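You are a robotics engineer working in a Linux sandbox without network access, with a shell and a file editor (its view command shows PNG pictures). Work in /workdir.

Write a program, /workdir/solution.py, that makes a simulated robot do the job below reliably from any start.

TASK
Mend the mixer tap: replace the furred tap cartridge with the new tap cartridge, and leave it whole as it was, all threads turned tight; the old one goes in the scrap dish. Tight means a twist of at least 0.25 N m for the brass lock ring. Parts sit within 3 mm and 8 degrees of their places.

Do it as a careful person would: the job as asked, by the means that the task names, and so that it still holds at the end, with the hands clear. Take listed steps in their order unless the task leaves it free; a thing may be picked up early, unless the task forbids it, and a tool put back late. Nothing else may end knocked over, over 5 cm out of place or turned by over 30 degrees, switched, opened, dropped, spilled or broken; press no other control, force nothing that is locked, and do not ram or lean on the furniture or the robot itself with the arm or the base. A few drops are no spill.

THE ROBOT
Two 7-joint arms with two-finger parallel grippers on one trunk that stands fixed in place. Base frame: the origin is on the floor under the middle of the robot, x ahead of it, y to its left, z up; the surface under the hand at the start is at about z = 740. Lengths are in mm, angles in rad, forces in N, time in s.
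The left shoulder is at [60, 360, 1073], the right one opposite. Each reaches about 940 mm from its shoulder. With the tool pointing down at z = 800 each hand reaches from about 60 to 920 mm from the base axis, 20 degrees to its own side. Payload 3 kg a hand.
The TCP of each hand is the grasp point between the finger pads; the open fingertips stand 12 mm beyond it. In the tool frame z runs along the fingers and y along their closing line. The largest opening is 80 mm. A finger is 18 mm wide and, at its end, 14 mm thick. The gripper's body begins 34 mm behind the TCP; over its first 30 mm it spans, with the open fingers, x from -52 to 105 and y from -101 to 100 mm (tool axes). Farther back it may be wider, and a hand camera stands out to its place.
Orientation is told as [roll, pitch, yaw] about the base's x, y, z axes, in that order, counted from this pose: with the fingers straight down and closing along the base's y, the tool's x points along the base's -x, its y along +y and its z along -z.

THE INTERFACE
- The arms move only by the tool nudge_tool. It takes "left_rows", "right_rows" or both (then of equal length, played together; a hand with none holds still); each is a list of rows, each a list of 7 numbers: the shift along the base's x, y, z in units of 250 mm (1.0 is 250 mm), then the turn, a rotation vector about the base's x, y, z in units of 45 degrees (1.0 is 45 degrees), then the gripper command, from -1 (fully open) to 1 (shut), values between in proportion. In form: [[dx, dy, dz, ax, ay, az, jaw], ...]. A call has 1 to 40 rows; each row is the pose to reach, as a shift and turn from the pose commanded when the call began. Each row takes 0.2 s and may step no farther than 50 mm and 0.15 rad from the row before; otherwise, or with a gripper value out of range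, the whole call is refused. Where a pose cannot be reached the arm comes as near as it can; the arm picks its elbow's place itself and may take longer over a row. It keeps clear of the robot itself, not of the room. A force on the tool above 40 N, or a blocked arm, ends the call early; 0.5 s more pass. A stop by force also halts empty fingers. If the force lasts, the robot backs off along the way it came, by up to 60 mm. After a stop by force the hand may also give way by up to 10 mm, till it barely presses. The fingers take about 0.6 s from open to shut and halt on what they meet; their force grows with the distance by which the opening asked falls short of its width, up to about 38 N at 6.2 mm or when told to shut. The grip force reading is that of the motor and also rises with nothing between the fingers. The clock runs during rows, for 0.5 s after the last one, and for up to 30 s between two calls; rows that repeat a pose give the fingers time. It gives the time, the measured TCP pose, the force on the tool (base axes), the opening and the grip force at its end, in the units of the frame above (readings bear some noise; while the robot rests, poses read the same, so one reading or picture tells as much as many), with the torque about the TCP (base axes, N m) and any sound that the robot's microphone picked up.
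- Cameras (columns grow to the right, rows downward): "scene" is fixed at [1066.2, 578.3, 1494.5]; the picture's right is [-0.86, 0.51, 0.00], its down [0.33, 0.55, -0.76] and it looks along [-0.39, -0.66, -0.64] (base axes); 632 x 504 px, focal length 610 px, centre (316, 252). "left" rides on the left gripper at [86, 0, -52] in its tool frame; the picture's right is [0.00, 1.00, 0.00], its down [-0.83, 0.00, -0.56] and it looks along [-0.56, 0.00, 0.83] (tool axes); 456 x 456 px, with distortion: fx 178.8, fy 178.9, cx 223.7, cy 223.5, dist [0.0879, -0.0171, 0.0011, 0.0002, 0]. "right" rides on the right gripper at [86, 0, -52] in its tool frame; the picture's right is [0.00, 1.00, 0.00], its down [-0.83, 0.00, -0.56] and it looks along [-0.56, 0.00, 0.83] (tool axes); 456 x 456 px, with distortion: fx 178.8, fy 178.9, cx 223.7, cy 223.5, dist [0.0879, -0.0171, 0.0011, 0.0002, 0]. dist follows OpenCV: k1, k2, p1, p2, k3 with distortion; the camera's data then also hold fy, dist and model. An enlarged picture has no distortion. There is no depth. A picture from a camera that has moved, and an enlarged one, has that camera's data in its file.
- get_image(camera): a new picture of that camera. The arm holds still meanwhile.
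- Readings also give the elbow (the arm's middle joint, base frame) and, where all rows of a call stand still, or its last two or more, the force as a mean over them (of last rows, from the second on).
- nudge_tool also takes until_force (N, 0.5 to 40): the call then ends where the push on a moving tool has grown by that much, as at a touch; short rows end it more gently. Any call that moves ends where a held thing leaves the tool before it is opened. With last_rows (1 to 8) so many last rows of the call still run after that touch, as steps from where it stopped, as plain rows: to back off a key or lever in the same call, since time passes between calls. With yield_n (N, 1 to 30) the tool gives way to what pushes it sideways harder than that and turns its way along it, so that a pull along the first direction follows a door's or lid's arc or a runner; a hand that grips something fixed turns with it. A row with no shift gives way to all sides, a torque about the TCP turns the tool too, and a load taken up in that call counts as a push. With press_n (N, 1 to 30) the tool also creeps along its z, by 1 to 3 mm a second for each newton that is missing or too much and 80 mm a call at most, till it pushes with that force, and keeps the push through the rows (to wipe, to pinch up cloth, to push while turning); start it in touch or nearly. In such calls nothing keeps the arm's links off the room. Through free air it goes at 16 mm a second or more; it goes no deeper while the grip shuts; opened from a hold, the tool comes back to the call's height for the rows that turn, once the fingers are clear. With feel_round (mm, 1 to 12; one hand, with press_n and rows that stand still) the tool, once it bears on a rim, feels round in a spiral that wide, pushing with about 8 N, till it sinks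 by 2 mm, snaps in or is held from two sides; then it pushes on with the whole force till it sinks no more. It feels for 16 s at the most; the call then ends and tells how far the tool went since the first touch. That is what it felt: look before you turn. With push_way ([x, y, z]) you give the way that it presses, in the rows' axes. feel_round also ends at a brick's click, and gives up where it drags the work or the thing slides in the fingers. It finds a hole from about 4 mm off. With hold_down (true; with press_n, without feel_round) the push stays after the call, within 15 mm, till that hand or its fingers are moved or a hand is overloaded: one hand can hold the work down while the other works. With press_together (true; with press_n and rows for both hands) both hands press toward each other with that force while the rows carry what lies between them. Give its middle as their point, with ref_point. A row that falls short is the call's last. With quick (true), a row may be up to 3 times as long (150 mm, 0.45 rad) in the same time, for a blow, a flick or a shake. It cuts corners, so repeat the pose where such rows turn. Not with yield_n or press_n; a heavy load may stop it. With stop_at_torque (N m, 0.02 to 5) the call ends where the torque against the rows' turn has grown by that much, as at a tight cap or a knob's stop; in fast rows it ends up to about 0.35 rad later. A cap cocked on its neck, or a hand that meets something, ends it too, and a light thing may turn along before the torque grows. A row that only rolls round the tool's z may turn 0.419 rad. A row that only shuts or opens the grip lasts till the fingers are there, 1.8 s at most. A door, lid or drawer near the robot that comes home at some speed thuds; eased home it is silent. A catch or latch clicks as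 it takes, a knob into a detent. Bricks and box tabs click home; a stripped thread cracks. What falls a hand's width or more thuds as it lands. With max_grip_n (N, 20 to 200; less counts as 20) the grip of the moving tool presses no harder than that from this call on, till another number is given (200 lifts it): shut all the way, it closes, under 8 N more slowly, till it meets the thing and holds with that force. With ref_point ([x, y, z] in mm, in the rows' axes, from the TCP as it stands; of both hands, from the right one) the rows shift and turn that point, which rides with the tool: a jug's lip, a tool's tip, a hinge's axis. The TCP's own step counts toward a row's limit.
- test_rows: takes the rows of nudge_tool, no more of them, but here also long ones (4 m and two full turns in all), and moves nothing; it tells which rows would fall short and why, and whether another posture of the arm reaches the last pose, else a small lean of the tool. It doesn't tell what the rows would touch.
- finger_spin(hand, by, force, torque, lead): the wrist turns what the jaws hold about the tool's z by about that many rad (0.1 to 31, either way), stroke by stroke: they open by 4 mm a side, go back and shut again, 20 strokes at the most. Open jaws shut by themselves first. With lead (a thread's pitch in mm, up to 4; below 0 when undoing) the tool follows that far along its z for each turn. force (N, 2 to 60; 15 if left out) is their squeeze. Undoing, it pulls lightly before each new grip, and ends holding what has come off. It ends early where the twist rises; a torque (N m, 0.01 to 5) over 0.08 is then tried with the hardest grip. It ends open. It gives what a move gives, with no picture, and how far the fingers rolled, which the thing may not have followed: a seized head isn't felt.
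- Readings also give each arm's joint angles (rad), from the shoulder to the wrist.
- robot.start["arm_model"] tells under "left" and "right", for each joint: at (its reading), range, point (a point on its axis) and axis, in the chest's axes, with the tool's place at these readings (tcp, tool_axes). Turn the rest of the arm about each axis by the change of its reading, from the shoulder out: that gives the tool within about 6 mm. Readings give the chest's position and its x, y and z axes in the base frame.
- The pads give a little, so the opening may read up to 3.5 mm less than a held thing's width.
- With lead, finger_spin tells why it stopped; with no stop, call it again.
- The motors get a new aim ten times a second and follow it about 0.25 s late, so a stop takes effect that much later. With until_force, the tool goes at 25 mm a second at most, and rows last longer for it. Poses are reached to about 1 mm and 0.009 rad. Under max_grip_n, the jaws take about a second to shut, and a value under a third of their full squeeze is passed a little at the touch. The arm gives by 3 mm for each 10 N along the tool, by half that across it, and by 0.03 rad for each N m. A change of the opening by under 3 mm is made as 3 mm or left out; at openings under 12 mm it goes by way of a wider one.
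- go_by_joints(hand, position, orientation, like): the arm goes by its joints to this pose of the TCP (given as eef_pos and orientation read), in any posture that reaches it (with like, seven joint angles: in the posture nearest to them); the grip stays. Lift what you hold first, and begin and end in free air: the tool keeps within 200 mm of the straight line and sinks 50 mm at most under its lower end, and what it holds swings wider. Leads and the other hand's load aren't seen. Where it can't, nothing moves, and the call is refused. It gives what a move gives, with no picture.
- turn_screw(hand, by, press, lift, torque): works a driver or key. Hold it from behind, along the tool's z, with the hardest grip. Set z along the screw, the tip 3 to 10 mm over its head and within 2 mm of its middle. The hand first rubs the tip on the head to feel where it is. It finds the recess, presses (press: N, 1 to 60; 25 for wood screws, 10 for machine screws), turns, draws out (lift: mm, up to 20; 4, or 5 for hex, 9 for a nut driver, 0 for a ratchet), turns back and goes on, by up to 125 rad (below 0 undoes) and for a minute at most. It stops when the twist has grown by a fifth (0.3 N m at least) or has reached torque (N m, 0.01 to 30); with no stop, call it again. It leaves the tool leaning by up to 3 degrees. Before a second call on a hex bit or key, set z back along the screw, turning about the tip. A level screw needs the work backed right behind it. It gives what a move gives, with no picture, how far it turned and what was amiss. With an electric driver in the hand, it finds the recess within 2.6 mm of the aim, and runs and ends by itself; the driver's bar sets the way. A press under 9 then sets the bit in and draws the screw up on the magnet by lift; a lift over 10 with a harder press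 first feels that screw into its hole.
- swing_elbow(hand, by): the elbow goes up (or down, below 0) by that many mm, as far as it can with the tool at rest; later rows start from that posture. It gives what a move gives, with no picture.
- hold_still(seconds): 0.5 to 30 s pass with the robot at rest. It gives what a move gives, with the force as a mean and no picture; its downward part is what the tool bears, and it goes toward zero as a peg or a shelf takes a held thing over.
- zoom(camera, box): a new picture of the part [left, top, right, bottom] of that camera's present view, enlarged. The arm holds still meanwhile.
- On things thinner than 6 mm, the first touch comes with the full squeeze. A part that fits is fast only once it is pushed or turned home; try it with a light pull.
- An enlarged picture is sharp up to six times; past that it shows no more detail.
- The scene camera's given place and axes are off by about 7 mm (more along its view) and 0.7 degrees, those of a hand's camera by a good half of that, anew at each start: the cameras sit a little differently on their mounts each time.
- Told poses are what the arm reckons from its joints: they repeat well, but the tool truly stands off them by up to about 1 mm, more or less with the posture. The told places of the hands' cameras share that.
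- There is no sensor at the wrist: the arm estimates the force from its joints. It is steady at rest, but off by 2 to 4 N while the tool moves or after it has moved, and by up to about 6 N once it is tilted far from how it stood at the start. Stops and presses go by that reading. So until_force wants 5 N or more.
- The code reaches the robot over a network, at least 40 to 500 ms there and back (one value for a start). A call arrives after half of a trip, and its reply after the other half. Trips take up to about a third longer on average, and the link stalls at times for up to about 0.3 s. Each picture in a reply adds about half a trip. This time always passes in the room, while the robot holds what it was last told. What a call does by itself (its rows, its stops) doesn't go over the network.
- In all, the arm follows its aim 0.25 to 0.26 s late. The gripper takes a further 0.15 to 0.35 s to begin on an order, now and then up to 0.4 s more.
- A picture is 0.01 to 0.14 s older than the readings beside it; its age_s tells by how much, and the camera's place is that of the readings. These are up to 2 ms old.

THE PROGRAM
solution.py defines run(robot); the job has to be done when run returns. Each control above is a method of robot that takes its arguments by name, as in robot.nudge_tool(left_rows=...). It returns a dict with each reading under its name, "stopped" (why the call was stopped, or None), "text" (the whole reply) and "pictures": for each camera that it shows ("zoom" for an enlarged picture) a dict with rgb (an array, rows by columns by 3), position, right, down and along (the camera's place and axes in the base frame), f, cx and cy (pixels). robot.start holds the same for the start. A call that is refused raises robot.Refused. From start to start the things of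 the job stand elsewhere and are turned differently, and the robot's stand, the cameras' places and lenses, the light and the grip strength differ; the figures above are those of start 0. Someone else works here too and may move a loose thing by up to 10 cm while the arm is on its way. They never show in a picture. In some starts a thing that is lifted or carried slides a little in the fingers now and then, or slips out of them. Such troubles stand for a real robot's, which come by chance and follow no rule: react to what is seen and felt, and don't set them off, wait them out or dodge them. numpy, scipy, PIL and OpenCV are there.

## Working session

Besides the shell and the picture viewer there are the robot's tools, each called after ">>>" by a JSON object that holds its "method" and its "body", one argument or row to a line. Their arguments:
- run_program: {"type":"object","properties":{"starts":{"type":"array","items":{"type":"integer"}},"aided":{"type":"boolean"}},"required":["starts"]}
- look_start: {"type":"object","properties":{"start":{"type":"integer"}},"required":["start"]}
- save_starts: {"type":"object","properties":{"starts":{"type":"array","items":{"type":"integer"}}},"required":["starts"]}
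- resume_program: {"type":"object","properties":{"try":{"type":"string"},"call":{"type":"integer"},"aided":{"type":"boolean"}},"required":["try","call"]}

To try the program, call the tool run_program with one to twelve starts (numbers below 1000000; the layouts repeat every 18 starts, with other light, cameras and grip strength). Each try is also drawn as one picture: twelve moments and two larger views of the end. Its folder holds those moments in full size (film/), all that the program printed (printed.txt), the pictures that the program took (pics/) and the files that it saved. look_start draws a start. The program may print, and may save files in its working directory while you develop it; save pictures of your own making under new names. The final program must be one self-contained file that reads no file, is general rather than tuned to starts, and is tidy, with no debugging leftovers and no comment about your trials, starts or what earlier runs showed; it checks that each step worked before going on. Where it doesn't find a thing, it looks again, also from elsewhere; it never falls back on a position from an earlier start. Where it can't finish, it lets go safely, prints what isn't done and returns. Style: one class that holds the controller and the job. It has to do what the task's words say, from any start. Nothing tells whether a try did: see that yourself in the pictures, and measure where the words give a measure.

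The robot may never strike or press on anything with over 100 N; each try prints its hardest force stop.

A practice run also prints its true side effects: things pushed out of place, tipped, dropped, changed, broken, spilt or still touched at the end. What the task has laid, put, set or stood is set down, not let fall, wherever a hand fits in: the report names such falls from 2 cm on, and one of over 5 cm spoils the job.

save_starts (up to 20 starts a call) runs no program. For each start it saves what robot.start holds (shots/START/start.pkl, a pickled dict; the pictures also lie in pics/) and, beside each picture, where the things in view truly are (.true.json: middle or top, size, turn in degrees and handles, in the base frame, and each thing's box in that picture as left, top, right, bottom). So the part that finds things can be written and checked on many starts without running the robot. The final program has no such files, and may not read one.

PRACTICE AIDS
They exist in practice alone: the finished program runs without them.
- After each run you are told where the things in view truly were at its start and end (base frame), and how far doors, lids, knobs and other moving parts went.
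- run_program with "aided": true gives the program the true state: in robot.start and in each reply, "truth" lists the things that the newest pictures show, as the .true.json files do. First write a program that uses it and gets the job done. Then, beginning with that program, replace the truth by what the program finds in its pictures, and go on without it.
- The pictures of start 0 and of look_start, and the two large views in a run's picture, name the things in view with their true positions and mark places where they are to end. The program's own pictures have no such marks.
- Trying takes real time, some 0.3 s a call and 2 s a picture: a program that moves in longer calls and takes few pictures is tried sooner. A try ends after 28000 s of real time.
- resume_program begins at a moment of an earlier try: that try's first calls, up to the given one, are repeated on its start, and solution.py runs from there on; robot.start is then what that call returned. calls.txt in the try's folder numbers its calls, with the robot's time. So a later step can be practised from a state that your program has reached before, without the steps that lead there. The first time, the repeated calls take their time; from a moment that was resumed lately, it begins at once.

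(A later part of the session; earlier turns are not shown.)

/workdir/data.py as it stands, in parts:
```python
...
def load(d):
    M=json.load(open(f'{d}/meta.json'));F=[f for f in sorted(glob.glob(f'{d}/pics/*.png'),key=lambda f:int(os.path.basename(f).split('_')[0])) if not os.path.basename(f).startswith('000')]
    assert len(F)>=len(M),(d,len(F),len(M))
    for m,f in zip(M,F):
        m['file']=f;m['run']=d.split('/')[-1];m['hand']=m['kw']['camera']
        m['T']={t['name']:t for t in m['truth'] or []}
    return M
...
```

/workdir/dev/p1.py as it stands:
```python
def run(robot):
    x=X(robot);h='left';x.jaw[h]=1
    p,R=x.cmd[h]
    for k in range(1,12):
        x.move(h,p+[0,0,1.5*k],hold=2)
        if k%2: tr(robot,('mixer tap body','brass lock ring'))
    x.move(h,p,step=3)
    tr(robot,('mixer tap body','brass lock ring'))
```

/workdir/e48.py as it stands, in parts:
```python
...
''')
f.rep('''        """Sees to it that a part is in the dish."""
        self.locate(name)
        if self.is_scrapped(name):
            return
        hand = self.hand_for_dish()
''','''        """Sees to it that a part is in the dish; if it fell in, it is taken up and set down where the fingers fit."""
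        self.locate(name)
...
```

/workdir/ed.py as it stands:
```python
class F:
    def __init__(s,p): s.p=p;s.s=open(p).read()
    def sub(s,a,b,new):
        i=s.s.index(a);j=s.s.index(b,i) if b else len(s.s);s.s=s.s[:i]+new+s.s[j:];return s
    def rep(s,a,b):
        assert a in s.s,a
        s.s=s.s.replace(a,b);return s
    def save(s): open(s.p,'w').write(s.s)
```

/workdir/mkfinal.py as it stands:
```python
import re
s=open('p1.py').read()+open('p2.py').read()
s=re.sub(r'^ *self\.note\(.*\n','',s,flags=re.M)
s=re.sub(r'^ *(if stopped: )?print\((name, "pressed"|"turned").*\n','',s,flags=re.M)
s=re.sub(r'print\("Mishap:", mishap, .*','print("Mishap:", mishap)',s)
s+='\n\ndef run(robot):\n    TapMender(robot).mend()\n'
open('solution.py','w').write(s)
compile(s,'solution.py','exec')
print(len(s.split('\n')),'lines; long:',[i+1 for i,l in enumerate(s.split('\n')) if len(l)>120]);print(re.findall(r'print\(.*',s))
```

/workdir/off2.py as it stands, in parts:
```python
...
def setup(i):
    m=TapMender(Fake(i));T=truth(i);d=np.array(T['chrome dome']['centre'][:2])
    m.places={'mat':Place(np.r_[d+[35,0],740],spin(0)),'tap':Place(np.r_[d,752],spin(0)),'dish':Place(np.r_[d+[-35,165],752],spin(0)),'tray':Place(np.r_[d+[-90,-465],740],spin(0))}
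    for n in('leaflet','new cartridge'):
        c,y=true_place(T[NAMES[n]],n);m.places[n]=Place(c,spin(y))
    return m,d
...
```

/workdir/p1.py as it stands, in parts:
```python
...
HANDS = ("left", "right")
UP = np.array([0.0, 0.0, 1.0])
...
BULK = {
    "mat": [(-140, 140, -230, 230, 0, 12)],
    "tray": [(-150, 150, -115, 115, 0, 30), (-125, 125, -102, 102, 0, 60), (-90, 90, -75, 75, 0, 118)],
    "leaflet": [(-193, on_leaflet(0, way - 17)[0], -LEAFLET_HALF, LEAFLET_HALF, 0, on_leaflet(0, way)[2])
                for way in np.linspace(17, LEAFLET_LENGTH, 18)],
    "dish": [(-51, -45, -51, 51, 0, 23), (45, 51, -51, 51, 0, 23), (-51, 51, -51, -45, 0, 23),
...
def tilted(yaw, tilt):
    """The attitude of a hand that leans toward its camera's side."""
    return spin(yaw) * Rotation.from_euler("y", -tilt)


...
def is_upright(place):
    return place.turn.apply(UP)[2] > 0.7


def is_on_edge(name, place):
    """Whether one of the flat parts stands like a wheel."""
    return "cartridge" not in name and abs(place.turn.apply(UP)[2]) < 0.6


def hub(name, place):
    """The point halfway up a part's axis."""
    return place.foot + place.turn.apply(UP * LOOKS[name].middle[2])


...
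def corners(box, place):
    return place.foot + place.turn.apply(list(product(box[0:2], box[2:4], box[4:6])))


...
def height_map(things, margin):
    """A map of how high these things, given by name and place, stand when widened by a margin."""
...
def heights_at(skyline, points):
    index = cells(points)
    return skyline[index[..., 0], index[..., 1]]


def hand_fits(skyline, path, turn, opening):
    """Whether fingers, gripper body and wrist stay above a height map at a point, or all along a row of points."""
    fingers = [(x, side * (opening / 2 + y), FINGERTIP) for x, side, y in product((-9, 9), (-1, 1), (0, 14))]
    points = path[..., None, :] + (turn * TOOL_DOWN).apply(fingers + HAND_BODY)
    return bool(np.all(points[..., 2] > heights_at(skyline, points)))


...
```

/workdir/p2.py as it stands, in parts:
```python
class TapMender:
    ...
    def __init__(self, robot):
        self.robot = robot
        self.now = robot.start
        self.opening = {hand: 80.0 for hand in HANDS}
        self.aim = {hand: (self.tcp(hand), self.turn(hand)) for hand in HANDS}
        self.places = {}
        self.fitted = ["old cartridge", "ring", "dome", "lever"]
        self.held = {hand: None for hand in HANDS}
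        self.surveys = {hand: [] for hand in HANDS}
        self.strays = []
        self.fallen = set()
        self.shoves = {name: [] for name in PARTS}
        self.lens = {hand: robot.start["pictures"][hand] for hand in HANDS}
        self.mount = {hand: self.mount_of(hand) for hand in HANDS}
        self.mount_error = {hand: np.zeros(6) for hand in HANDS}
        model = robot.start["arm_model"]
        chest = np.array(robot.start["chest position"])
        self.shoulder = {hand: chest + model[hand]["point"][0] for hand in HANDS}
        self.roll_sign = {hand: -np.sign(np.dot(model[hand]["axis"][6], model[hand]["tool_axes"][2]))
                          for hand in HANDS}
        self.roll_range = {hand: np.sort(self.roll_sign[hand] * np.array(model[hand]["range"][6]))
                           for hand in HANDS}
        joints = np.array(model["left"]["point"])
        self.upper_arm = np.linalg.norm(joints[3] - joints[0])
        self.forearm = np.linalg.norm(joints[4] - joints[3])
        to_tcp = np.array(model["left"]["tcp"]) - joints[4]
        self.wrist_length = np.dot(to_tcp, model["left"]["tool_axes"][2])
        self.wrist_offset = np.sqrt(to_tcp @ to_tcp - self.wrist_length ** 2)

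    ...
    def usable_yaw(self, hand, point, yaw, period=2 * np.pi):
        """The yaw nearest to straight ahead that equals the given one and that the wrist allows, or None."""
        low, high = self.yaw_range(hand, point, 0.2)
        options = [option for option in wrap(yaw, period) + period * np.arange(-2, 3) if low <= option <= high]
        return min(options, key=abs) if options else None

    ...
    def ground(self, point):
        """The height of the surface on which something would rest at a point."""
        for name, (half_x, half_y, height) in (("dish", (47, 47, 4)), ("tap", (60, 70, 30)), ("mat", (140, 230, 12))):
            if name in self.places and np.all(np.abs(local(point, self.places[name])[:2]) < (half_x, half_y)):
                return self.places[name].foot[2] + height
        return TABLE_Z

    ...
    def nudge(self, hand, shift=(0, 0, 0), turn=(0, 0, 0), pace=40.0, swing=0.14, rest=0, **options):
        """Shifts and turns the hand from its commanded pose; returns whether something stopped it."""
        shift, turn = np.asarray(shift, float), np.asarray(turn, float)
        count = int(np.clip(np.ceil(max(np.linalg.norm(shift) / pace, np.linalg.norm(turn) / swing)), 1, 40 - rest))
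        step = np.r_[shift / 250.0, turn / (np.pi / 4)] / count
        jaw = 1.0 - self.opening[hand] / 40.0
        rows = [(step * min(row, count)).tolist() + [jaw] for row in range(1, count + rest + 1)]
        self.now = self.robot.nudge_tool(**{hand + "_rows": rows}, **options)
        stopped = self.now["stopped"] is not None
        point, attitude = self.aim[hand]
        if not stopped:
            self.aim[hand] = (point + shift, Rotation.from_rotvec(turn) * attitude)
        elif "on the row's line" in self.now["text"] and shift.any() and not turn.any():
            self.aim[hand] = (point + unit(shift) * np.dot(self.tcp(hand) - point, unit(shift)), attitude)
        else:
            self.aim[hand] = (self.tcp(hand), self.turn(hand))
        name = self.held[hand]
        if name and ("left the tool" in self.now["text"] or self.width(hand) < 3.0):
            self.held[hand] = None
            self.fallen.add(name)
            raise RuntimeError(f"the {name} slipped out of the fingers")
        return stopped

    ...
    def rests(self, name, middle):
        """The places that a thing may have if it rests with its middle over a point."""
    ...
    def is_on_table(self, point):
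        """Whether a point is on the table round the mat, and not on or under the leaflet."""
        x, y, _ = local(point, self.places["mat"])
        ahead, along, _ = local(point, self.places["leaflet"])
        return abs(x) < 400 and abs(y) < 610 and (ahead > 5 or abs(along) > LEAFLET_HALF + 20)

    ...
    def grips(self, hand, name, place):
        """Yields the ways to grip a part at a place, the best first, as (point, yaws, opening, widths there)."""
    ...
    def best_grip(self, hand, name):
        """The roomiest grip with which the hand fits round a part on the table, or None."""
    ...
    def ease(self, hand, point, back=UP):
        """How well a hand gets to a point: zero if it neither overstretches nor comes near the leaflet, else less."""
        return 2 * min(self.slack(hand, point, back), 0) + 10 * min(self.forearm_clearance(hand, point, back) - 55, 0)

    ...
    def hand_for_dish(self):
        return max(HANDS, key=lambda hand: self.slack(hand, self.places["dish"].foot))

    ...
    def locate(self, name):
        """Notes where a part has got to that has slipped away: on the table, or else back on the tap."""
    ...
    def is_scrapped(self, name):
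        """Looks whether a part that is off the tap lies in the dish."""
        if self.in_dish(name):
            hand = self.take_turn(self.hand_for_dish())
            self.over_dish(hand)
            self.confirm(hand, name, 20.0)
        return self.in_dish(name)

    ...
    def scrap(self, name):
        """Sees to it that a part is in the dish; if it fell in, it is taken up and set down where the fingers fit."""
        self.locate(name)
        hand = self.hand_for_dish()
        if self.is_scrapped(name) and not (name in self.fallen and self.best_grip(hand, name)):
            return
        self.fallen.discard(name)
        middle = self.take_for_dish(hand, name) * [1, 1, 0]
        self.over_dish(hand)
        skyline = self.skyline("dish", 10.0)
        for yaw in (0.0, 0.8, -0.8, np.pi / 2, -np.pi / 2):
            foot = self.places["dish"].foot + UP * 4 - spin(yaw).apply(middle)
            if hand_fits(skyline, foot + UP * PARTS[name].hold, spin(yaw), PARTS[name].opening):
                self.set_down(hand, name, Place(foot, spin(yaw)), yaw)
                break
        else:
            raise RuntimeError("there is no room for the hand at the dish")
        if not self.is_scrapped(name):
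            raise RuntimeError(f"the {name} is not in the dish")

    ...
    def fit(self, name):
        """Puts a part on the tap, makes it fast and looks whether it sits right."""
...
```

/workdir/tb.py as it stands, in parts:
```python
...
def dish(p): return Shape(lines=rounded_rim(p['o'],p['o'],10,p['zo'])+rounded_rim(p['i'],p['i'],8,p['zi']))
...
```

```bash
cd /workdir && cat > e49.py <<'EOF'
from ed import F
f=F('p2.py')
f.rep('''        self.fallen = set()
''','')
f.rep('''            self.fallen.add(name)
''','')
f.rep('''        """Sees to it that a part is in the dish; if it fell in, it is taken up and set down where the fingers fit."""
        self.locate(name)
        hand = self.hand_for_dish()
        if self.is_scrapped(name) and not (name in self.fallen and self.best_grip(hand, name)):
            return
        self.fallen.discard(name)
''','''        """Sees to it that a part is in the dish."""
        self.locate(name)
        if self.is_scrapped(name):
            return
        hand = self.hand_for_dish()
''')
f.save()
EOF
python3 e49.py; python3 mkfinal.py; grep -v '^      ' runs/041_start520/log.txt | awk '$1>=206 && $1<=211' | sed -E 's/ [a-z_\/]+\/([a-z_]+\/[a-z_]+ [lr] )/ \1/' | cut -c1-250
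cat > off12.py <<'EOF'
"share of rest places without a grip, by tilt"
from off2 import *
from multiprocessing import Pool
def job(i):
    rng=np.random.default_rng(i);m,d=setup(i);m.places.pop('new cartridge');base=dict(m.places);out=[]
    sk={g:height_map(base,g) for g in(0.0,4.0)};solid=height_map({k:v for k,v in base.items() if k!='tap'},0.5)
    for name in('ring','dome','lever','new cartridge'):
        n=0
        while n<120:
            p=np.r_[d+rng.normal(0,1,2)*[60,90]+[10,0],0]
            R=m.rests(name,p);R=[r for r in R if not is_on_edge(name,r) and ('cart' not in name or not is_upright(r))];pl=R[rng.integers(len(R))]
            pts=np.concatenate([corners(b,pl) for b in BULK[name][:1]]);pts=hub(name,pl)+(pts-hub(name,pl))*0.8
            if len({m.ground(q) for q in pts})>1 or np.hypot(*(p[:2]-d))<45 or not m.is_on_table(p) or heights_at(solid,pts).max()>m.ground(p)+1: continue
            n+=1;res='far'
            for t in(0,0.3,-0.3,0.6,-0.6):
                ok=False
                for h in HANDS:
                    for pt,yaws,wide,widths in m.grips(h,name,pl):
                        for y in yaws:
                            y=m.usable_yaw(h,pt,y)
                            if y is None: continue
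                            tn=tilted(y,t)
                            if m.ease(h,pt,tn.apply(UP))<-250: continue
                            if res=='far': res='tight'
                            if hand_fits(sk[0.0 if t==0 else 4.0],pt+UP*abs(t)*7,tn,max(widths)+9): ok=True;break
                        if ok: break
                    if ok: break
                if ok: res=abs(t);break
            out.append((name,res,(p[:2]-d)))
    return out
with Pool(2) as P: res=P.map(job,(2,5,4,0))
from collections import Counter
ims=[]
for i,out in zip((2,5,4,0),res):
    print(i,{n:dict(Counter(r for k,r,_ in out if k==n)) for n in('ring','dome','lever','new cartridge')})
    im=np.zeros((400,500,3),np.uint8);cv2.rectangle(im,(180,110),(320,230),(90,90,90),1);cv2.rectangle(im,(236,170),(264,286),(90,90,90),1)
    for k,r,q in out: cv2.circle(im,(int(q[1]+250),int(q[0]+170)),3,{0:(0,140,0),0.3:(255,160,0),0.6:(255,0,255),'tight':(0,255,255),'far':(0,0,255)}[r],-1)
    ims.append(im)
cv2.imwrite('tmp/a.png',np.vstack([np.hstack(ims[:2]),np.hstack(ims[2:])]))
EOF
time python3 off12.py
```

```text
1518 lines; long: []
['print("Mishap:", mishap)', 'print("Not done: " + ", ".join(step[0] for step in steps) if steps else "The tap is mended.")']
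206 336.5 go/move l 12 [325.7, -234.3, -30.0] -1.57  -> [785.9, 233.2, 1080.3] [-0.005, 0.002, -1.573] F [0.8, 0.6, -0.4] Tz -0.06 w 0.0 g 26.8 el 1272.1 
207 337.7 go/move l 3 [0.0, 0.0, -115.0] 0.0  -> [786.2, 233.4, 965.2] [0.002, -0.002, -1.569] F [0.3, -1.4, 1.0] Tz 0.18 w 0.0 g 26.2 el 1259.0 
208 339.2 go/move l 4 [0.0, -90.1, -20.0] 0.0  -> [786.2, 143.2, 944.9] [0.005, -0.445, -1.573] F [0.2, 0.1, 0.4] Tz 0.01 w 0.0 g 26.7 el 1248.0 
209 340.5 go/move l 3 [0.0, 0.0, -118.0] 0.0  -> [786.3, 143.4, 827.7] [0.004, -0.456, -1.572] F [0.7, 0.3, 1.3] Tz 0.12 w 0.0 g 26.6 el 1195.9 
210 344.3 shove/lower l 17 [-0.0, -0.0, -50.0] 0.0 {'until_force': 6.0} -> [786.9, 144.2, 787.4] [0.002, -0.454, -1.571] F [0.1, -0.9, 1.4] Tz 0.08 w 0.0 g 26.6 el 1170.7 ["stopped in row 16 (left hand): the force on the tool changed by as much as wa
211 345.5 shove/lower l 4 [-0.0, -0.0, -10.4] 0.0 {'until_force': 6.0} -> [787.1, 143.7, 787.4] [0.002, -0.454, -1.571] F [0.5, -0.5, 1.5] Tz 0.06 w 0.0 g 26.1 el 1169.8 ["stopped in row 3 (left hand): the force on the tool changed by as much as was 
2 {'ring': {'tight': 54, 0: 61, 0.3: 5}, 'dome': {'tight': 50, 0: 69, 0.3: 1}, 'lever': {0: 73, 'tight': 43, 0.3: 3, 0.6: 1}, 'new cartridge': {'tight': 36, 0: 80, 0.3: 4}}
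5 {'ring': {0: 73, 'tight': 40, 0.3: 7}, 'dome': {0: 74, 'tight': 41, 0.3: 4, 0.6: 1}, 'lever': {'tight': 51, 0.3: 4, 0: 64, 0.6: 1}, 'new cartridge': {'tight': 58, 0: 53, 0.3: 8, 0.6: 1}}
4 {'ring': {0: 61, 'tight': 35, 0.3: 13, 'far': 10, 0.6: 1}, 'dome': {'tight': 33, 'far': 9, 0: 65, 0.3: 13}, 'lever': {'tight': 47, 0: 61, 'far': 4, 0.3: 8}, 'new cartridge': {0: 56, 'tight': 41, 'far': 17, 0.3: 6}}
0 {'ring': {'tight': 53, 0: 46, 'far': 4, 0.3: 11, 0.6: 6}, 'dome': {'tight': 53, 'far': 10, 0: 44, 0.3: 9, 0.6: 4}, 'lever': {0: 46, 'tight': 43, 0.6: 11, 0.3: 12, 'far': 8}, 'new cartridge': {'tight': 49, 0: 41, 0.6: 5, 'far': 19, 0.3: 6}}
real	0m20.905s
user	0m38.095s
sys	0m0.271s
```

View /workdir/tmp/a.png

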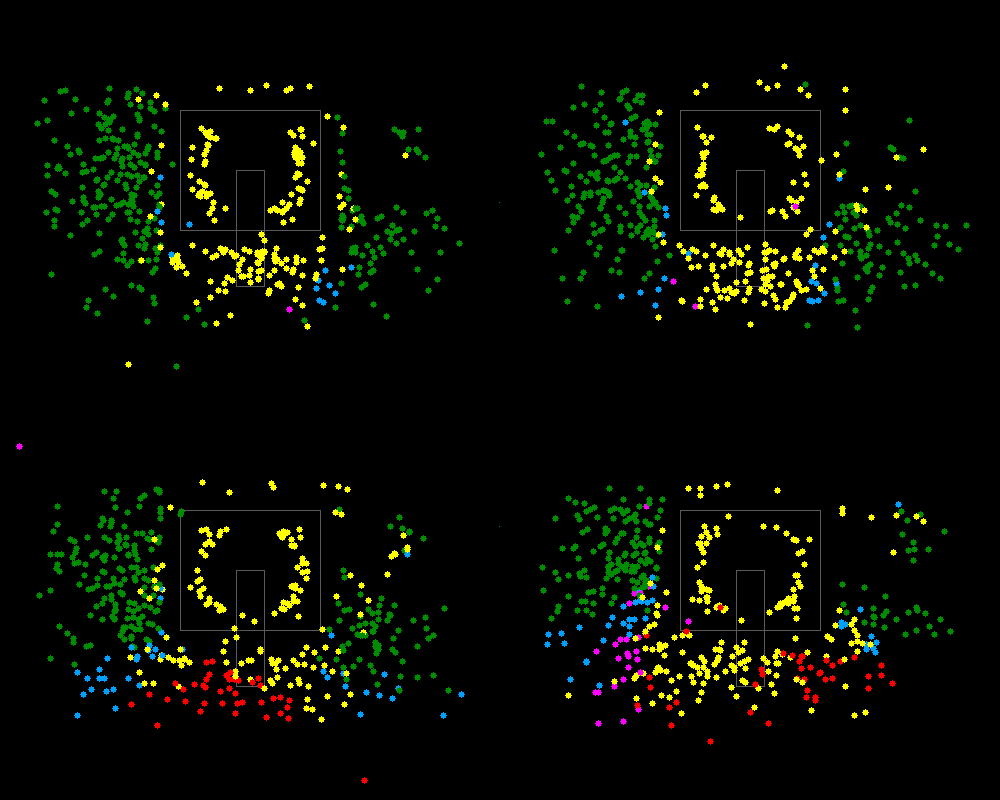

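```bash
cd /workdir && python3 mkfinal.py && cp solution.py keep_042.py && cp p1.py p1_042.py && cp p2.py p2_042.py && ls runs | grep -E 'start(41[4-9]|42[0-9]|43[0-9])$'
```

```text
1518 lines; long: []
['print("Mishap:", mishap)', 'print("Not done: " + ", ".join(step[0] for step in steps) if steps else "The tap is mended.")']
```

>>> {"method": "run_program", "body": {
  "starts": [414,415,416,417,418,419,421,422,426,427,429,430]
}}

```text
start 414: the program ran to its end; ended at 489 s after 286 calls; force stops 0; side effects: none; picture: runs/042_start414/film.png
truly, at the start (base frame, mm): new tap cartridge middle [690.0, -108.0, 783.0], turned 7.0 degrees; chrome dome middle [774.0, 40.0, 877.0], turned 90.0 degrees; tap lever middle [801.0, 40.0, 910.0], turned 90.0 degrees; mixer scrap top [739.0, 205.0, 756.0], turned 90.0 degrees; mixer tap leaflet middle [548.0, 66.0, 873.0], turned 87.0 degrees; scrap dish middle [739.0, 205.0, 763.0], turned 90.0 degrees; mixer tap body middle [802.0, 40.0, 813.0], turned 90.0 degrees
truly, at the end (base frame, mm): new tap cartridge middle [774.0, 40.0, 880.0], turned -92.0 degrees; chrome dome middle [774.0, 40.0, 877.0], turned 90.0 degrees; tap lever middle [801.0, 40.0, 910.0], turned 90.0 degrees; furred tap cartridge middle [739.0, 205.0, 787.0], turned 89.0 degrees; mixer scrap top [739.0, 205.0, 756.0], turned 90.0 degrees; teal t-shirt middle [693.0, -428.0, 776.0], its own corners (two of the hem, then the upper outer ends) [[689.0, -349.0, 745.0], [697.0, -421.0, 745.0], [595.0, -477.0, 745.0], [770.0, -373.0, 745.0]], the middle of its top edge [670.0, -512.0, 749.0], 21% lying open; ironing tray middle [684.0, -425.0, 755.0], turned 180.0 degrees
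The tap is mended.

start 415: the program ran to its end; ended at 555 s after 304 calls; force stops 0; side effects: none; picture: runs/042_start415/film.png
truly, at the start (base frame, mm): new tap cartridge middle [688.0, -104.0, 783.0], turned 159.0 degrees; chrome dome middle [774.0, 40.0, 877.0], turned 90.0 degrees; tap lever middle [801.0, 40.0, 910.0], turned 90.0 degrees; mixer scrap top [739.0, 205.0, 756.0], turned 90.0 degrees; mixer tap leaflet middle [539.0, 77.0, 873.0], turned 87.0 degrees; scrap dish middle [739.0, 205.0, 763.0], turned 90.0 degrees; teal t-shirt middle [693.0, -428.0, 776.0], its own corners (two of the hem, then the upper outer ends) [[689.0, -349.0, 745.0], [697.0, -421.0, 745.0], [595.0, -477.0, 745.0], [770.0, -373.0, 745.0]], the middle of its top edge [670.0, -512.0, 749.0], 21% lying open; mixer tap body middle [802.0, 40.0, 813.0], turned 90.0 degrees; ironing tray middle [684.0, -425.0, 755.0], turned 180.0 degrees
truly, at the end (base frame, mm): new tap cartridge middle [773.0, 41.0, 880.0], turned 90.0 degrees; chrome dome middle [773.0, 41.0, 877.0], turned 90.0 degrees; tap lever middle [800.0, 41.0, 910.0], turned 89.0 degrees; furred tap cartridge middle [739.0, 206.0, 787.0], turned 90.0 degrees; mixer scrap top [739.0, 205.0, 756.0], turned 90.0 degrees; teal t-shirt middle [693.0, -428.0, 776.0], its own corners (two of the hem, then the upper outer ends) [[689.0, -349.0, 745.0], [697.0, -421.0, 745.0], [595.0, -477.0, 745.0], [770.0, -373.0, 745.0]], the middle of its top edge [670.0, -512.0, 749.0], 21% lying open; ironing tray middle [684.0, -425.0, 755.0], turned 180.0 degrees
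The tap is mended.

start 416: the program ran to its end; ended at 590 s after 341 calls; force stops 0; side effects: none; picture: runs/042_start416/film.png
truly, at the start (base frame, mm): new tap cartridge middle [629.0, -156.0, 783.0], turned -60.0 degrees; chrome dome middle [624.0, 40.0, 877.0], turned 90.0 degrees; tap lever middle [651.0, 40.0, 910.0], turned 90.0 degrees; mixer scrap top [589.0, 205.0, 756.0], turned 90.0 degrees; scrap dish middle [589.0, 205.0, 763.0], turned 90.0 degrees; mixer tap leaflet middle [390.0, 24.0, 873.0], turned 88.0 degrees; mixer tap body middle [652.0, 40.0, 813.0], turned 90.0 degrees; teal t-shirt middle [543.0, -428.0, 776.0], its own corners (two of the hem, then the upper outer ends) [[539.0, -349.0, 745.0], [547.0, -421.0, 745.0], [445.0, -477.0, 745.0], [620.0, -373.0, 745.0]], the middle of its top edge [520.0, -512.0, 749.0], 21% lying open
truly, at the end (base frame, mm): new tap cartridge middle [624.0, 41.0, 880.0], turned -90.0 degrees; chrome dome middle [624.0, 40.0, 877.0], turned -72.0 degrees; tap lever middle [651.0, 40.0, 910.0], turned 90.0 degrees; furred tap cartridge middle [589.0, 205.0, 787.0], turned 90.0 degrees; mixer scrap top [589.0, 205.0, 756.0], turned 90.0 degrees; teal t-shirt middle [543.0, -428.0, 776.0], its own corners (two of the hem, then the upper outer ends) [[539.0, -349.0, 745.0], [547.0, -421.0, 745.0], [445.0, -477.0, 745.0], [620.0, -373.0, 745.0]], the middle of its top edge [520.0, -512.0, 749.0], 21% lying open; ironing tray middle [534.0, -425.0, 755.0], turned 180.0 degrees
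Mishap: the dome slipped out of the fingers
Mishap: the dome slipped out of the fingers
Mishap: the dome slipped out of the fingers
The tap is mended.

start 417: the program ran to its end; ended at 534 s after 293 calls; force stops 1, the hardest at 40 N; side effects: none; picture: runs/042_start417/film.png
truly, at the start (base frame, mm): new tap cartridge middle [722.0, -263.0, 783.0], turned -133.0 degrees; chrome dome middle [724.0, -60.0, 877.0], turned 90.0 degrees; tap lever middle [751.0, -60.0, 910.0], turned 90.0 degrees; mixer scrap top [689.0, 105.0, 756.0], turned 90.0 degrees; scrap dish middle [689.0, 105.0, 763.0], turned 90.0 degrees; mixer tap leaflet middle [502.0, -57.0, 873.0], turned 90.0 degrees; teal t-shirt middle [643.0, -528.0, 776.0], its own corners (two of the hem, then the upper outer ends) [[639.0, -449.0, 745.0], [647.0, -521.0, 745.0], [545.0, -577.0, 745.0], [720.0, -473.0, 745.0]], the middle of its top edge [620.0, -612.0, 749.0], 21% lying open
truly, at the end (base frame, mm): new tap cartridge middle [723.0, -60.0, 880.0], turned -92.0 degrees; chrome dome middle [723.0, -60.0, 877.0], turned 90.0 degrees; tap lever middle [749.0, -60.0, 910.0], turned 90.0 degrees; furred tap cartridge middle [689.0, 105.0, 787.0], turned 90.0 degrees; mixer scrap top [689.0, 105.0, 756.0], turned 90.0 degrees; teal t-shirt middle [643.0, -528.0, 776.0], its own corners (two of the hem, then the upper outer ends) [[639.0, -449.0, 745.0], [647.0, -521.0, 745.0], [545.0, -577.0, 745.0], [720.0, -473.0, 745.0]], the middle of its top edge [620.0, -612.0, 749.0], 21% lying open; ironing tray middle [634.0, -525.0, 755.0], turned 180.0 degrees
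The tap is mended.

start 418: the program ran to its end; ended at 496 s after 289 calls; force stops 0; side effects: none; picture: runs/042_start418/film.png
truly, at the start (base frame, mm): new tap cartridge middle [675.0, -164.0, 783.0], turned 1.0 degrees; chrome dome middle [724.0, 40.0, 877.0], turned 90.0 degrees; tap lever middle [751.0, 40.0, 910.0], turned 90.0 degrees; mixer scrap top [689.0, 205.0, 756.0], turned 90.0 degrees; teal t-shirt middle [643.0, -428.0, 776.0], its own corners (two of the hem, then the upper outer ends) [[639.0, -349.0, 745.0], [647.0, -421.0, 745.0], [545.0, -477.0, 745.0], [720.0, -373.0, 745.0]], the middle of its top edge [620.0, -512.0, 749.0], 21% lying open; ironing tray middle [634.0, -425.0, 755.0], turned 180.0 degrees; mixer tap leaflet middle [494.0, 40.0, 873.0], turned 90.0 degrees; scrap dish middle [689.0, 205.0, 763.0], turned 90.0 degrees; mixer tap body middle [752.0, 40.0, 813.0], turned 90.0 degrees
truly, at the end (base frame, mm): new tap cartridge middle [722.0, 38.0, 880.0], turned 91.0 degrees; chrome dome middle [722.0, 38.0, 877.0], turned 92.0 degrees; tap lever middle [749.0, 39.0, 910.0], turned 91.0 degrees; furred tap cartridge middle [688.0, 205.0, 787.0], turned 90.0 degrees; mixer scrap top [689.0, 205.0, 756.0], turned 90.0 degrees; teal t-shirt middle [643.0, -428.0, 776.0], its own corners (two of the hem, then the upper outer ends) [[639.0, -349.0, 745.0], [647.0, -421.0, 745.0], [545.0, -477.0, 745.0], [720.0, -373.0, 745.0]], the middle of its top edge [620.0, -512.0, 749.0], 21% lying open; ironing tray middle [634.0, -425.0, 755.0], turned 180.0 degrees
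The tap is mended.

start 419: the program ran to its end; ended at 565 s after 291 calls; force stops 0; side effects: none; picture: runs/042_start419/film.png
truly, at the start (base frame, mm): new tap cartridge middle [618.0, -42.0, 783.0], turned 134.0 degrees; chrome dome middle [674.0, 90.0, 877.0], turned 90.0 degrees; tap lever middle [701.0, 90.0, 910.0], turned 90.0 degrees; mixer scrap top [639.0, 255.0, 756.0], turned 90.0 degrees; mixer tap leaflet middle [446.0, 98.0, 873.0], turned 88.0 degrees; scrap dish middle [639.0, 255.0, 763.0], turned 90.0 degrees; mixer tap body middle [702.0, 90.0, 813.0], turned 90.0 degrees; teal t-shirt middle [593.0, -378.0, 776.0], its own corners (two of the hem, then the upper outer ends) [[589.0, -299.0, 745.0], [597.0, -371.0, 745.0], [495.0, -427.0, 745.0], [670.0, -323.0, 745.0]], the middle of its top edge [570.0, -462.0, 749.0], 21% lying open; ironing tray middle [584.0, -375.0, 755.0], turned 180.0 degrees; tap mending board middle [709.0, 90.0, 746.0], turned 90.0 degrees
truly, at the end (base frame, mm): new tap cartridge middle [674.0, 91.0, 880.0], turned 92.0 degrees; chrome dome middle [674.0, 91.0, 877.0], turned 94.0 degrees; tap lever middle [701.0, 91.0, 910.0], turned 89.0 degrees; furred tap cartridge middle [640.0, 257.0, 787.0], turned 89.0 degrees; mixer scrap top [639.0, 255.0, 756.0], turned 90.0 degrees; teal t-shirt middle [593.0, -378.0, 776.0], its own corners (two of the hem, then the upper outer ends) [[589.0, -299.0, 745.0], [597.0, -371.0, 745.0], [495.0, -427.0, 745.0], [670.0, -323.0, 745.0]], the middle of its top edge [570.0, -462.0, 749.0], 21% lying open; ironing tray middle [584.0, -375.0, 755.0], turned 180.0 degrees; scrap dish middle [639.0, 255.0, 763.0], turned 90.0 degrees
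The tap is mended.

start 421: the program ran to its end; ended at 612 s after 283 calls; force stops 0; side effects: none; picture: runs/042_start421/film.png
truly, at the start (base frame, mm): new tap cartridge middle [648.0, -97.0, 783.0], turned -43.0 degrees; chrome dome middle [724.0, 90.0, 877.0], turned 90.0 degrees; tap lever middle [751.0, 90.0, 910.0], turned 90.0 degrees; mixer scrap top [689.0, 255.0, 756.0], turned 90.0 degrees; scrap dish middle [689.0, 255.0, 763.0], turned 90.0 degrees; mixer tap leaflet middle [491.0, 83.0, 873.0], turned 87.0 degrees; teal t-shirt middle [643.0, -378.0, 776.0], its own corners (two of the hem, then the upper outer ends) [[639.0, -299.0, 745.0], [647.0, -371.0, 745.0], [545.0, -427.0, 745.0], [720.0, -323.0, 745.0]], the middle of its top edge [620.0, -462.0, 749.0], 21% lying open; ironing tray middle [634.0, -375.0, 755.0], turned 180.0 degrees; mixer tap body middle [752.0, 90.0, 813.0], turned 90.0 degrees
truly, at the end (base frame, mm): new tap cartridge middle [723.0, 90.0, 880.0], turned -93.0 degrees; chrome dome middle [723.0, 90.0, 877.0], turned 88.0 degrees; tap lever middle [749.0, 89.0, 910.0], turned 88.0 degrees; furred tap cartridge middle [689.0, 255.0, 787.0], turned 90.0 degrees; mixer scrap top [690.0, 255.0, 756.0], turned 90.0 degrees; teal t-shirt middle [643.0, -378.0, 776.0], its own corners (two of the hem, then the upper outer ends) [[639.0, -299.0, 745.0], [647.0, -371.0, 745.0], [545.0, -427.0, 745.0], [720.0, -323.0, 745.0]], the middle of its top edge [620.0, -462.0, 749.0], 21% lying open; ironing tray middle [634.0, -375.0, 755.0], turned 180.0 degrees
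The tap is mended.

start 422: the program ran to its end; ended at 580 s after 339 calls; force stops 0; side effects: none; picture: runs/042_start422/film.png
truly, at the start (base frame, mm): new tap cartridge middle [708.0, -177.0, 783.0], turned -102.0 degrees; chrome dome middle [624.0, -60.0, 877.0], turned 90.0 degrees; tap lever middle [651.0, -60.0, 910.0], turned 90.0 degrees; mixer scrap top [589.0, 105.0, 756.0], turned 90.0 degrees; scrap dish middle [589.0, 105.0, 763.0], turned 90.0 degrees; mixer tap leaflet middle [402.0, -99.0, 873.0], turned 89.0 degrees; teal t-shirt middle [543.0, -528.0, 776.0], its own corners (two of the hem, then the upper outer ends) [[539.0, -449.0, 745.0], [547.0, -521.0, 745.0], [445.0, -577.0, 745.0], [620.0, -473.0, 745.0]], the middle of its top edge [520.0, -612.0, 749.0], 21% lying open; mixer tap body middle [652.0, -60.0, 813.0], turned 90.0 degrees; ironing tray middle [534.0, -525.0, 755.0], turned 180.0 degrees; tap mending board middle [659.0, -60.0, 746.0], turned 90.0 degrees
truly, at the end (base frame, mm): new tap cartridge middle [623.0, -60.0, 880.0], turned -91.0 degrees; chrome dome middle [623.0, -60.0, 877.0], turned 90.0 degrees; tap lever middle [649.0, -60.0, 910.0], turned 89.0 degrees; furred tap cartridge middle [588.0, 106.0, 787.0], turned 83.0 degrees; mixer scrap top [589.0, 105.0, 756.0], turned 90.0 degrees; teal t-shirt middle [543.0, -528.0, 776.0], its own corners (two of the hem, then the upper outer ends) [[539.0, -449.0, 745.0], [547.0, -521.0, 745.0], [445.0, -577.0, 745.0], [620.0, -473.0, 745.0]], the middle of its top edge [520.0, -612.0, 749.0], 21% lying open; ironing tray middle [534.0, -525.0, 755.0], turned 180.0 degrees
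Mishap: the lever cannot be gripped as it lies
Mishap: the lever cannot be gripped as it lies
The tap is mended.

start 426: the program ran to its end; ended at 508 s after 287 calls; force stops 0; side effects: none; picture: runs/042_start426/film.png
truly, at the start (base frame, mm): new tap cartridge middle [683.0, -282.0, 783.0], turned -44.0 degrees; chrome dome middle [774.0, -60.0, 877.0], turned 90.0 degrees; tap lever middle [801.0, -60.0, 910.0], turned 90.0 degrees; mixer scrap top [739.0, 105.0, 756.0], turned 90.0 degrees; mixer tap leaflet middle [554.0, -25.0, 873.0], turned 90.0 degrees; scrap dish middle [739.0, 105.0, 763.0], turned 90.0 degrees; teal t-shirt middle [693.0, -528.0, 776.0], its own corners (two of the hem, then the upper outer ends) [[689.0, -449.0, 745.0], [697.0, -521.0, 745.0], [595.0, -577.0, 745.0], [770.0, -473.0, 745.0]], the middle of its top edge [670.0, -612.0, 749.0], 21% lying open
truly, at the end (base frame, mm): new tap cartridge middle [774.0, -60.0, 880.0], turned -90.0 degrees; chrome dome middle [774.0, -60.0, 877.0], turned 90.0 degrees; tap lever middle [800.0, -60.0, 910.0], turned 90.0 degrees; furred tap cartridge middle [730.0, 105.0, 787.0], turned 92.0 degrees; mixer scrap top [739.0, 105.0, 756.0], turned 90.0 degrees; teal t-shirt middle [693.0, -528.0, 776.0], its own corners (two of the hem, then the upper outer ends) [[689.0, -449.0, 745.0], [697.0, -521.0, 745.0], [595.0, -577.0, 745.0], [770.0, -473.0, 745.0]], the middle of its top edge [670.0, -612.0, 749.0], 21% lying open; ironing tray middle [684.0, -525.0, 755.0], turned 180.0 degrees
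The tap is mended.

start 427: the program ran to its end; ended at 510 s after 293 calls; force stops 0; side effects: none; picture: runs/042_start427/film.png
truly, at the start (base frame, mm): new tap cartridge middle [575.0, -132.0, 783.0], turned -152.0 degrees; chrome dome middle [674.0, -10.0, 877.0], turned 90.0 degrees; tap lever middle [701.0, -10.0, 910.0], turned 90.0 degrees; mixer scrap top [639.0, 155.0, 756.0], turned 90.0 degrees; mixer tap leaflet middle [440.0, 12.0, 873.0], turned 91.0 degrees; scrap dish middle [639.0, 155.0, 763.0], turned 90.0 degrees; teal t-shirt middle [593.0, -478.0, 776.0], its own corners (two of the hem, then the upper outer ends) [[589.0, -399.0, 745.0], [597.0, -471.0, 745.0], [495.0, -527.0, 745.0], [670.0, -423.0, 745.0]], the middle of its top edge [570.0, -562.0, 749.0], 21% lying open; ironing tray middle [584.0, -475.0, 755.0], turned 180.0 degrees
truly, at the end (base frame, mm): new tap cartridge middle [673.0, -10.0, 880.0], turned 90.0 degrees; chrome dome middle [673.0, -10.0, 877.0], turned 90.0 degrees; tap lever middle [700.0, -10.0, 910.0], turned 91.0 degrees; furred tap cartridge middle [639.0, 155.0, 787.0], turned 90.0 degrees; mixer scrap top [639.0, 155.0, 756.0], turned 90.0 degrees; teal t-shirt middle [593.0, -478.0, 776.0], its own corners (two of the hem, then the upper outer ends) [[589.0, -399.0, 745.0], [597.0, -471.0, 745.0], [495.0, -527.0, 745.0], [670.0, -423.0, 745.0]], the middle of its top edge [570.0, -562.0, 749.0], 21% lying open; ironing tray middle [584.0, -475.0, 755.0], turned 180.0 degrees
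The tap is mended.

start 429: the program ran to its end; ended at 512 s after 284 calls; force stops 0; side effects: none; picture: runs/042_start429/film.png
truly, at the start (base frame, mm): new tap cartridge middle [524.0, -205.0, 783.0], turned 44.0 degrees; chrome dome middle [624.0, -10.0, 877.0], turned 90.0 degrees; tap lever middle [651.0, -10.0, 910.0], turned 90.0 degrees; mixer scrap top [589.0, 155.0, 756.0], turned 90.0 degrees; scrap dish middle [589.0, 155.0, 763.0], turned 90.0 degrees; teal t-shirt middle [543.0, -478.0, 776.0], its own corners (two of the hem, then the upper outer ends) [[539.0, -399.0, 745.0], [547.0, -471.0, 745.0], [445.0, -527.0, 745.0], [620.0, -423.0, 745.0]], the middle of its top edge [520.0, -562.0, 749.0], 21% lying open; mixer tap body middle [651.0, -10.0, 813.0], turned 90.0 degrees; ironing tray middle [534.0, -475.0, 755.0], turned 180.0 degrees; tap mending board middle [659.0, -10.0, 746.0], turned 90.0 degrees; mixer tap leaflet middle [394.0, -10.0, 873.0], turned 90.0 degrees
truly, at the end (base frame, mm): chrome dome middle [622.0, -11.0, 877.0], turned 92.0 degrees; tap lever middle [649.0, -11.0, 910.0], turned 90.0 degrees; furred tap cartridge middle [589.0, 155.0, 787.0], turned 90.0 degrees; mixer scrap top [589.0, 155.0, 756.0], turned 90.0 degrees; teal t-shirt middle [543.0, -478.0, 776.0], its own corners (two of the hem, then the upper outer ends) [[539.0, -399.0, 745.0], [547.0, -471.0, 745.0], [445.0, -527.0, 745.0], [620.0, -423.0, 745.0]], the middle of its top edge [520.0, -562.0, 749.0], 21% lying open; ironing tray middle [534.0, -475.0, 755.0], turned 180.0 degrees
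The tap is mended.

start 430: the program ran to its end; ended at 539 s after 318 calls; force stops 0; side effects: none; picture: runs/042_start430/film.png
truly, at the start (base frame, mm): new tap cartridge middle [608.0, -194.0, 752.0], turned 166.0 degrees; chrome dome middle [674.0, 90.0, 877.0], turned 90.0 degrees; tap lever middle [701.0, 90.0, 910.0], turned 90.0 degrees; mixer scrap top [639.0, 255.0, 756.0], turned 90.0 degrees; teal t-shirt middle [593.0, -378.0, 776.0], its own corners (two of the hem, then the upper outer ends) [[589.0, -299.0, 745.0], [597.0, -371.0, 745.0], [495.0, -427.0, 745.0], [670.0, -323.0, 745.0]], the middle of its top edge [570.0, -462.0, 749.0], 21% lying open; scrap dish middle [639.0, 255.0, 763.0], turned 90.0 degrees; ironing tray middle [584.0, -375.0, 755.0], turned 180.0 degrees; mixer tap body middle [702.0, 90.0, 813.0], turned 90.0 degrees; mixer tap leaflet middle [442.0, 52.0, 873.0], turned 87.0 degrees; tap mending board middle [709.0, 90.0, 746.0], turned 90.0 degrees
truly, at the end (base frame, mm): chrome dome middle [673.0, 89.0, 877.0], turned 92.0 degrees; tap lever middle [699.0, 89.0, 910.0], turned 90.0 degrees; furred tap cartridge middle [638.0, 255.0, 787.0], turned 90.0 degrees; mixer scrap top [639.0, 255.0, 756.0], turned 90.0 degrees; teal t-shirt middle [593.0, -378.0, 776.0], its own corners (two of the hem, then the upper outer ends) [[589.0, -299.0, 745.0], [597.0, -371.0, 745.0], [495.0, -427.0, 745.0], [670.0, -323.0, 745.0]], the middle of its top edge [570.0, -462.0, 749.0], 21% lying open; ironing tray middle [584.0, -375.0, 755.0], turned 180.0 degrees; scrap dish middle [639.0, 255.0, 763.0], turned 90.0 degrees
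The tap is mended.
```

View /workdir/runs/042_start430/film.png

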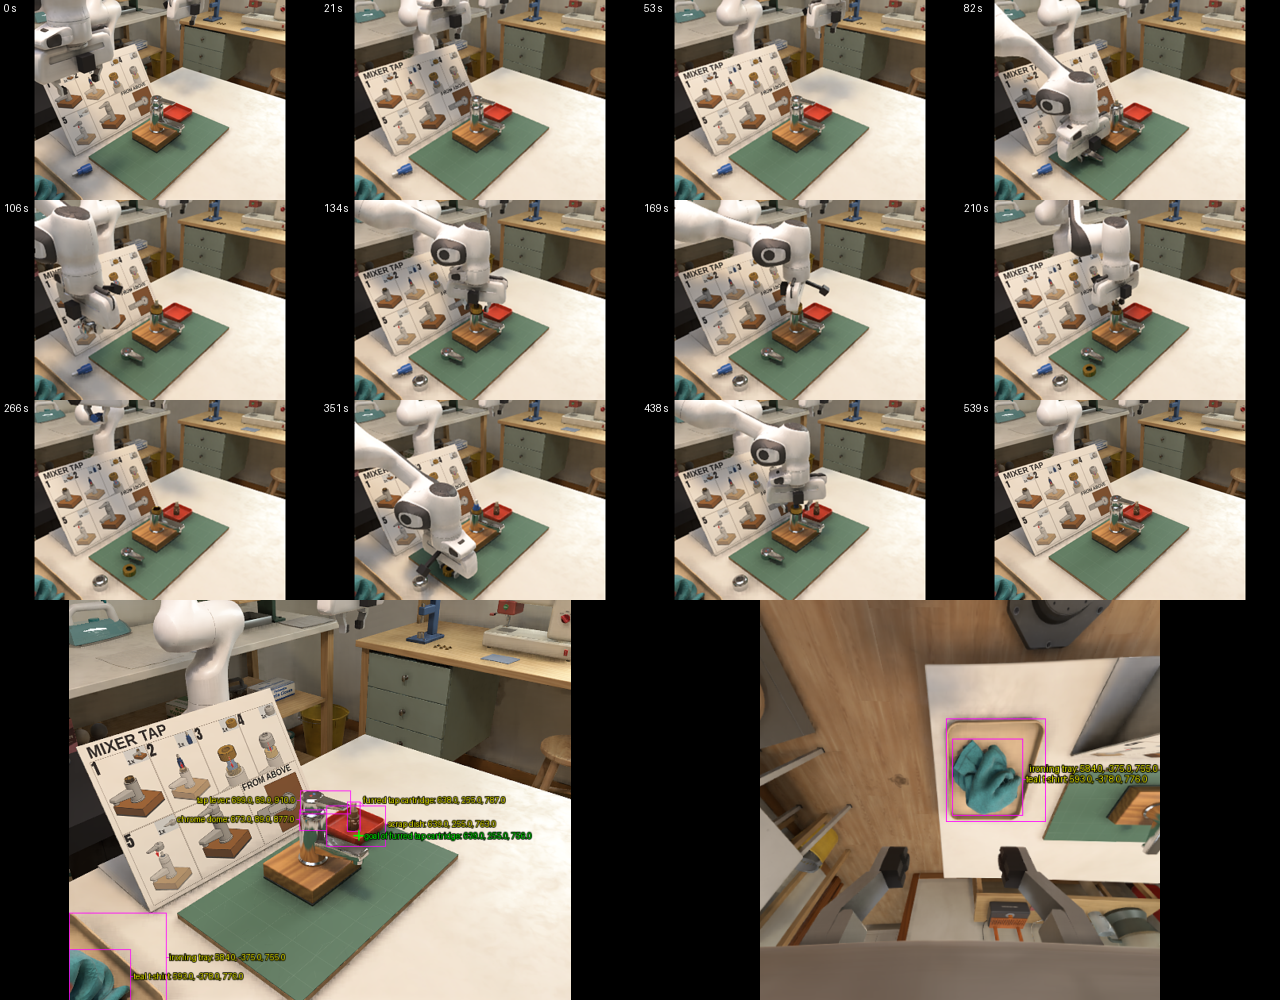

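```bash
cd /workdir; ls runs/042_start429 | head; ls runs/042_start429/pics | tail -12; grep -n "finger_spin" -A0 runs/042_start429/calls.txt | cut -c1-400; tail -3 runs/042_start429/calls.txt | cut -c1-300
```

```text
calls.txt
film
film.png
pics
printed.txt
solution.py
306_zoom.json
306_zoom.png
316_zoom.json
316_zoom.png
317_zoom.json
317_zoom.png
318_zoom.json
318_zoom.png
323_zoom.json
323_zoom.png
324_zoom.json
324_zoom.png
219:219 406.9 s finger_spin
282 508.5 s nudge_tool
283 509.8 s nudge_tool
284 512.3 s nudge_tool
```

```bash
cd /workdir && cat > chk.py <<'EOF'
import glob,json,sys,cv2,numpy as np
rows=[]
for d in sorted(glob.glob(f'runs/{sys.argv[1]}_start*')):
    calls=[l.split() for l in open(d+'/calls.txt') if l[0].isdigit()]
    zs=[i for i,c in enumerate(calls) if c[3]=='zoom'];P=sorted(glob.glob(d+'/pics/*_zoom.png'),key=lambda p:int(p.split('/')[-1].split('_')[0]))
    assert len(zs)==len(P)
    spins=[i for i,c in enumerate(calls) if c[3]=='finger_spin']
    if not spins: continue
    k=next(j for j,i in enumerate(zs) if i>spins[-1])
    trip=[j for j in range(2,k) if zs[j]-zs[j-2]==2]
    J=[json.load(open(p[:-3]+'json')) for p in P]
    def near(j):
        a,b=J[j],J[k+2];return np.linalg.norm(np.subtract(a['position'],b['position']))<60 and abs(a['f']/b['f']-1)<0.2
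    c=[j for j in trip if near(j)]
    ims=[cv2.resize(cv2.imread(P[j]),(200,200),interpolation=cv2.INTER_AREA) for j in ((c[-1] if c else trip[-1]),k+2)]
    cv2.putText(ims[0],d[-3:]+f' spins {len(spins)}',(3,16),0,0.55,(0,255,255),2);rows.append(np.hstack(ims))
while len(rows)%3: rows.append(rows[0]*0)
cv2.imwrite('tmp/a.png',np.vstack([np.hstack(rows[i:i+3]) for i in range(0,len(rows),3)]))
EOF
python3 chk.py 042; grep -h "spin" runs/041_start5*/log.txt | grep -v "^[0-9]" | grep -o "spin [^|]*\|turned [^|]*" | tr '\n' ' '; grep -h finger_spin runs/041_start511/log.txt | cut -c1-200
```

```text
turned 4.0  spin 0.995 False  turned 18.05  spin 0.017 True  turned 15.4  spin 0.995 False  turned 18.34  spin 0.017 True  turned 18.95  spin 0.227 True  turned 19.11  spin 0.017 True  turned 18.95  spin 0.017 True  243 fit/screw_tight/withstands finger_spin {'hand': 'left', 'by': 1.0, 'force': 60.0, 'torque': 0.38, 'lead': 1.5}
```

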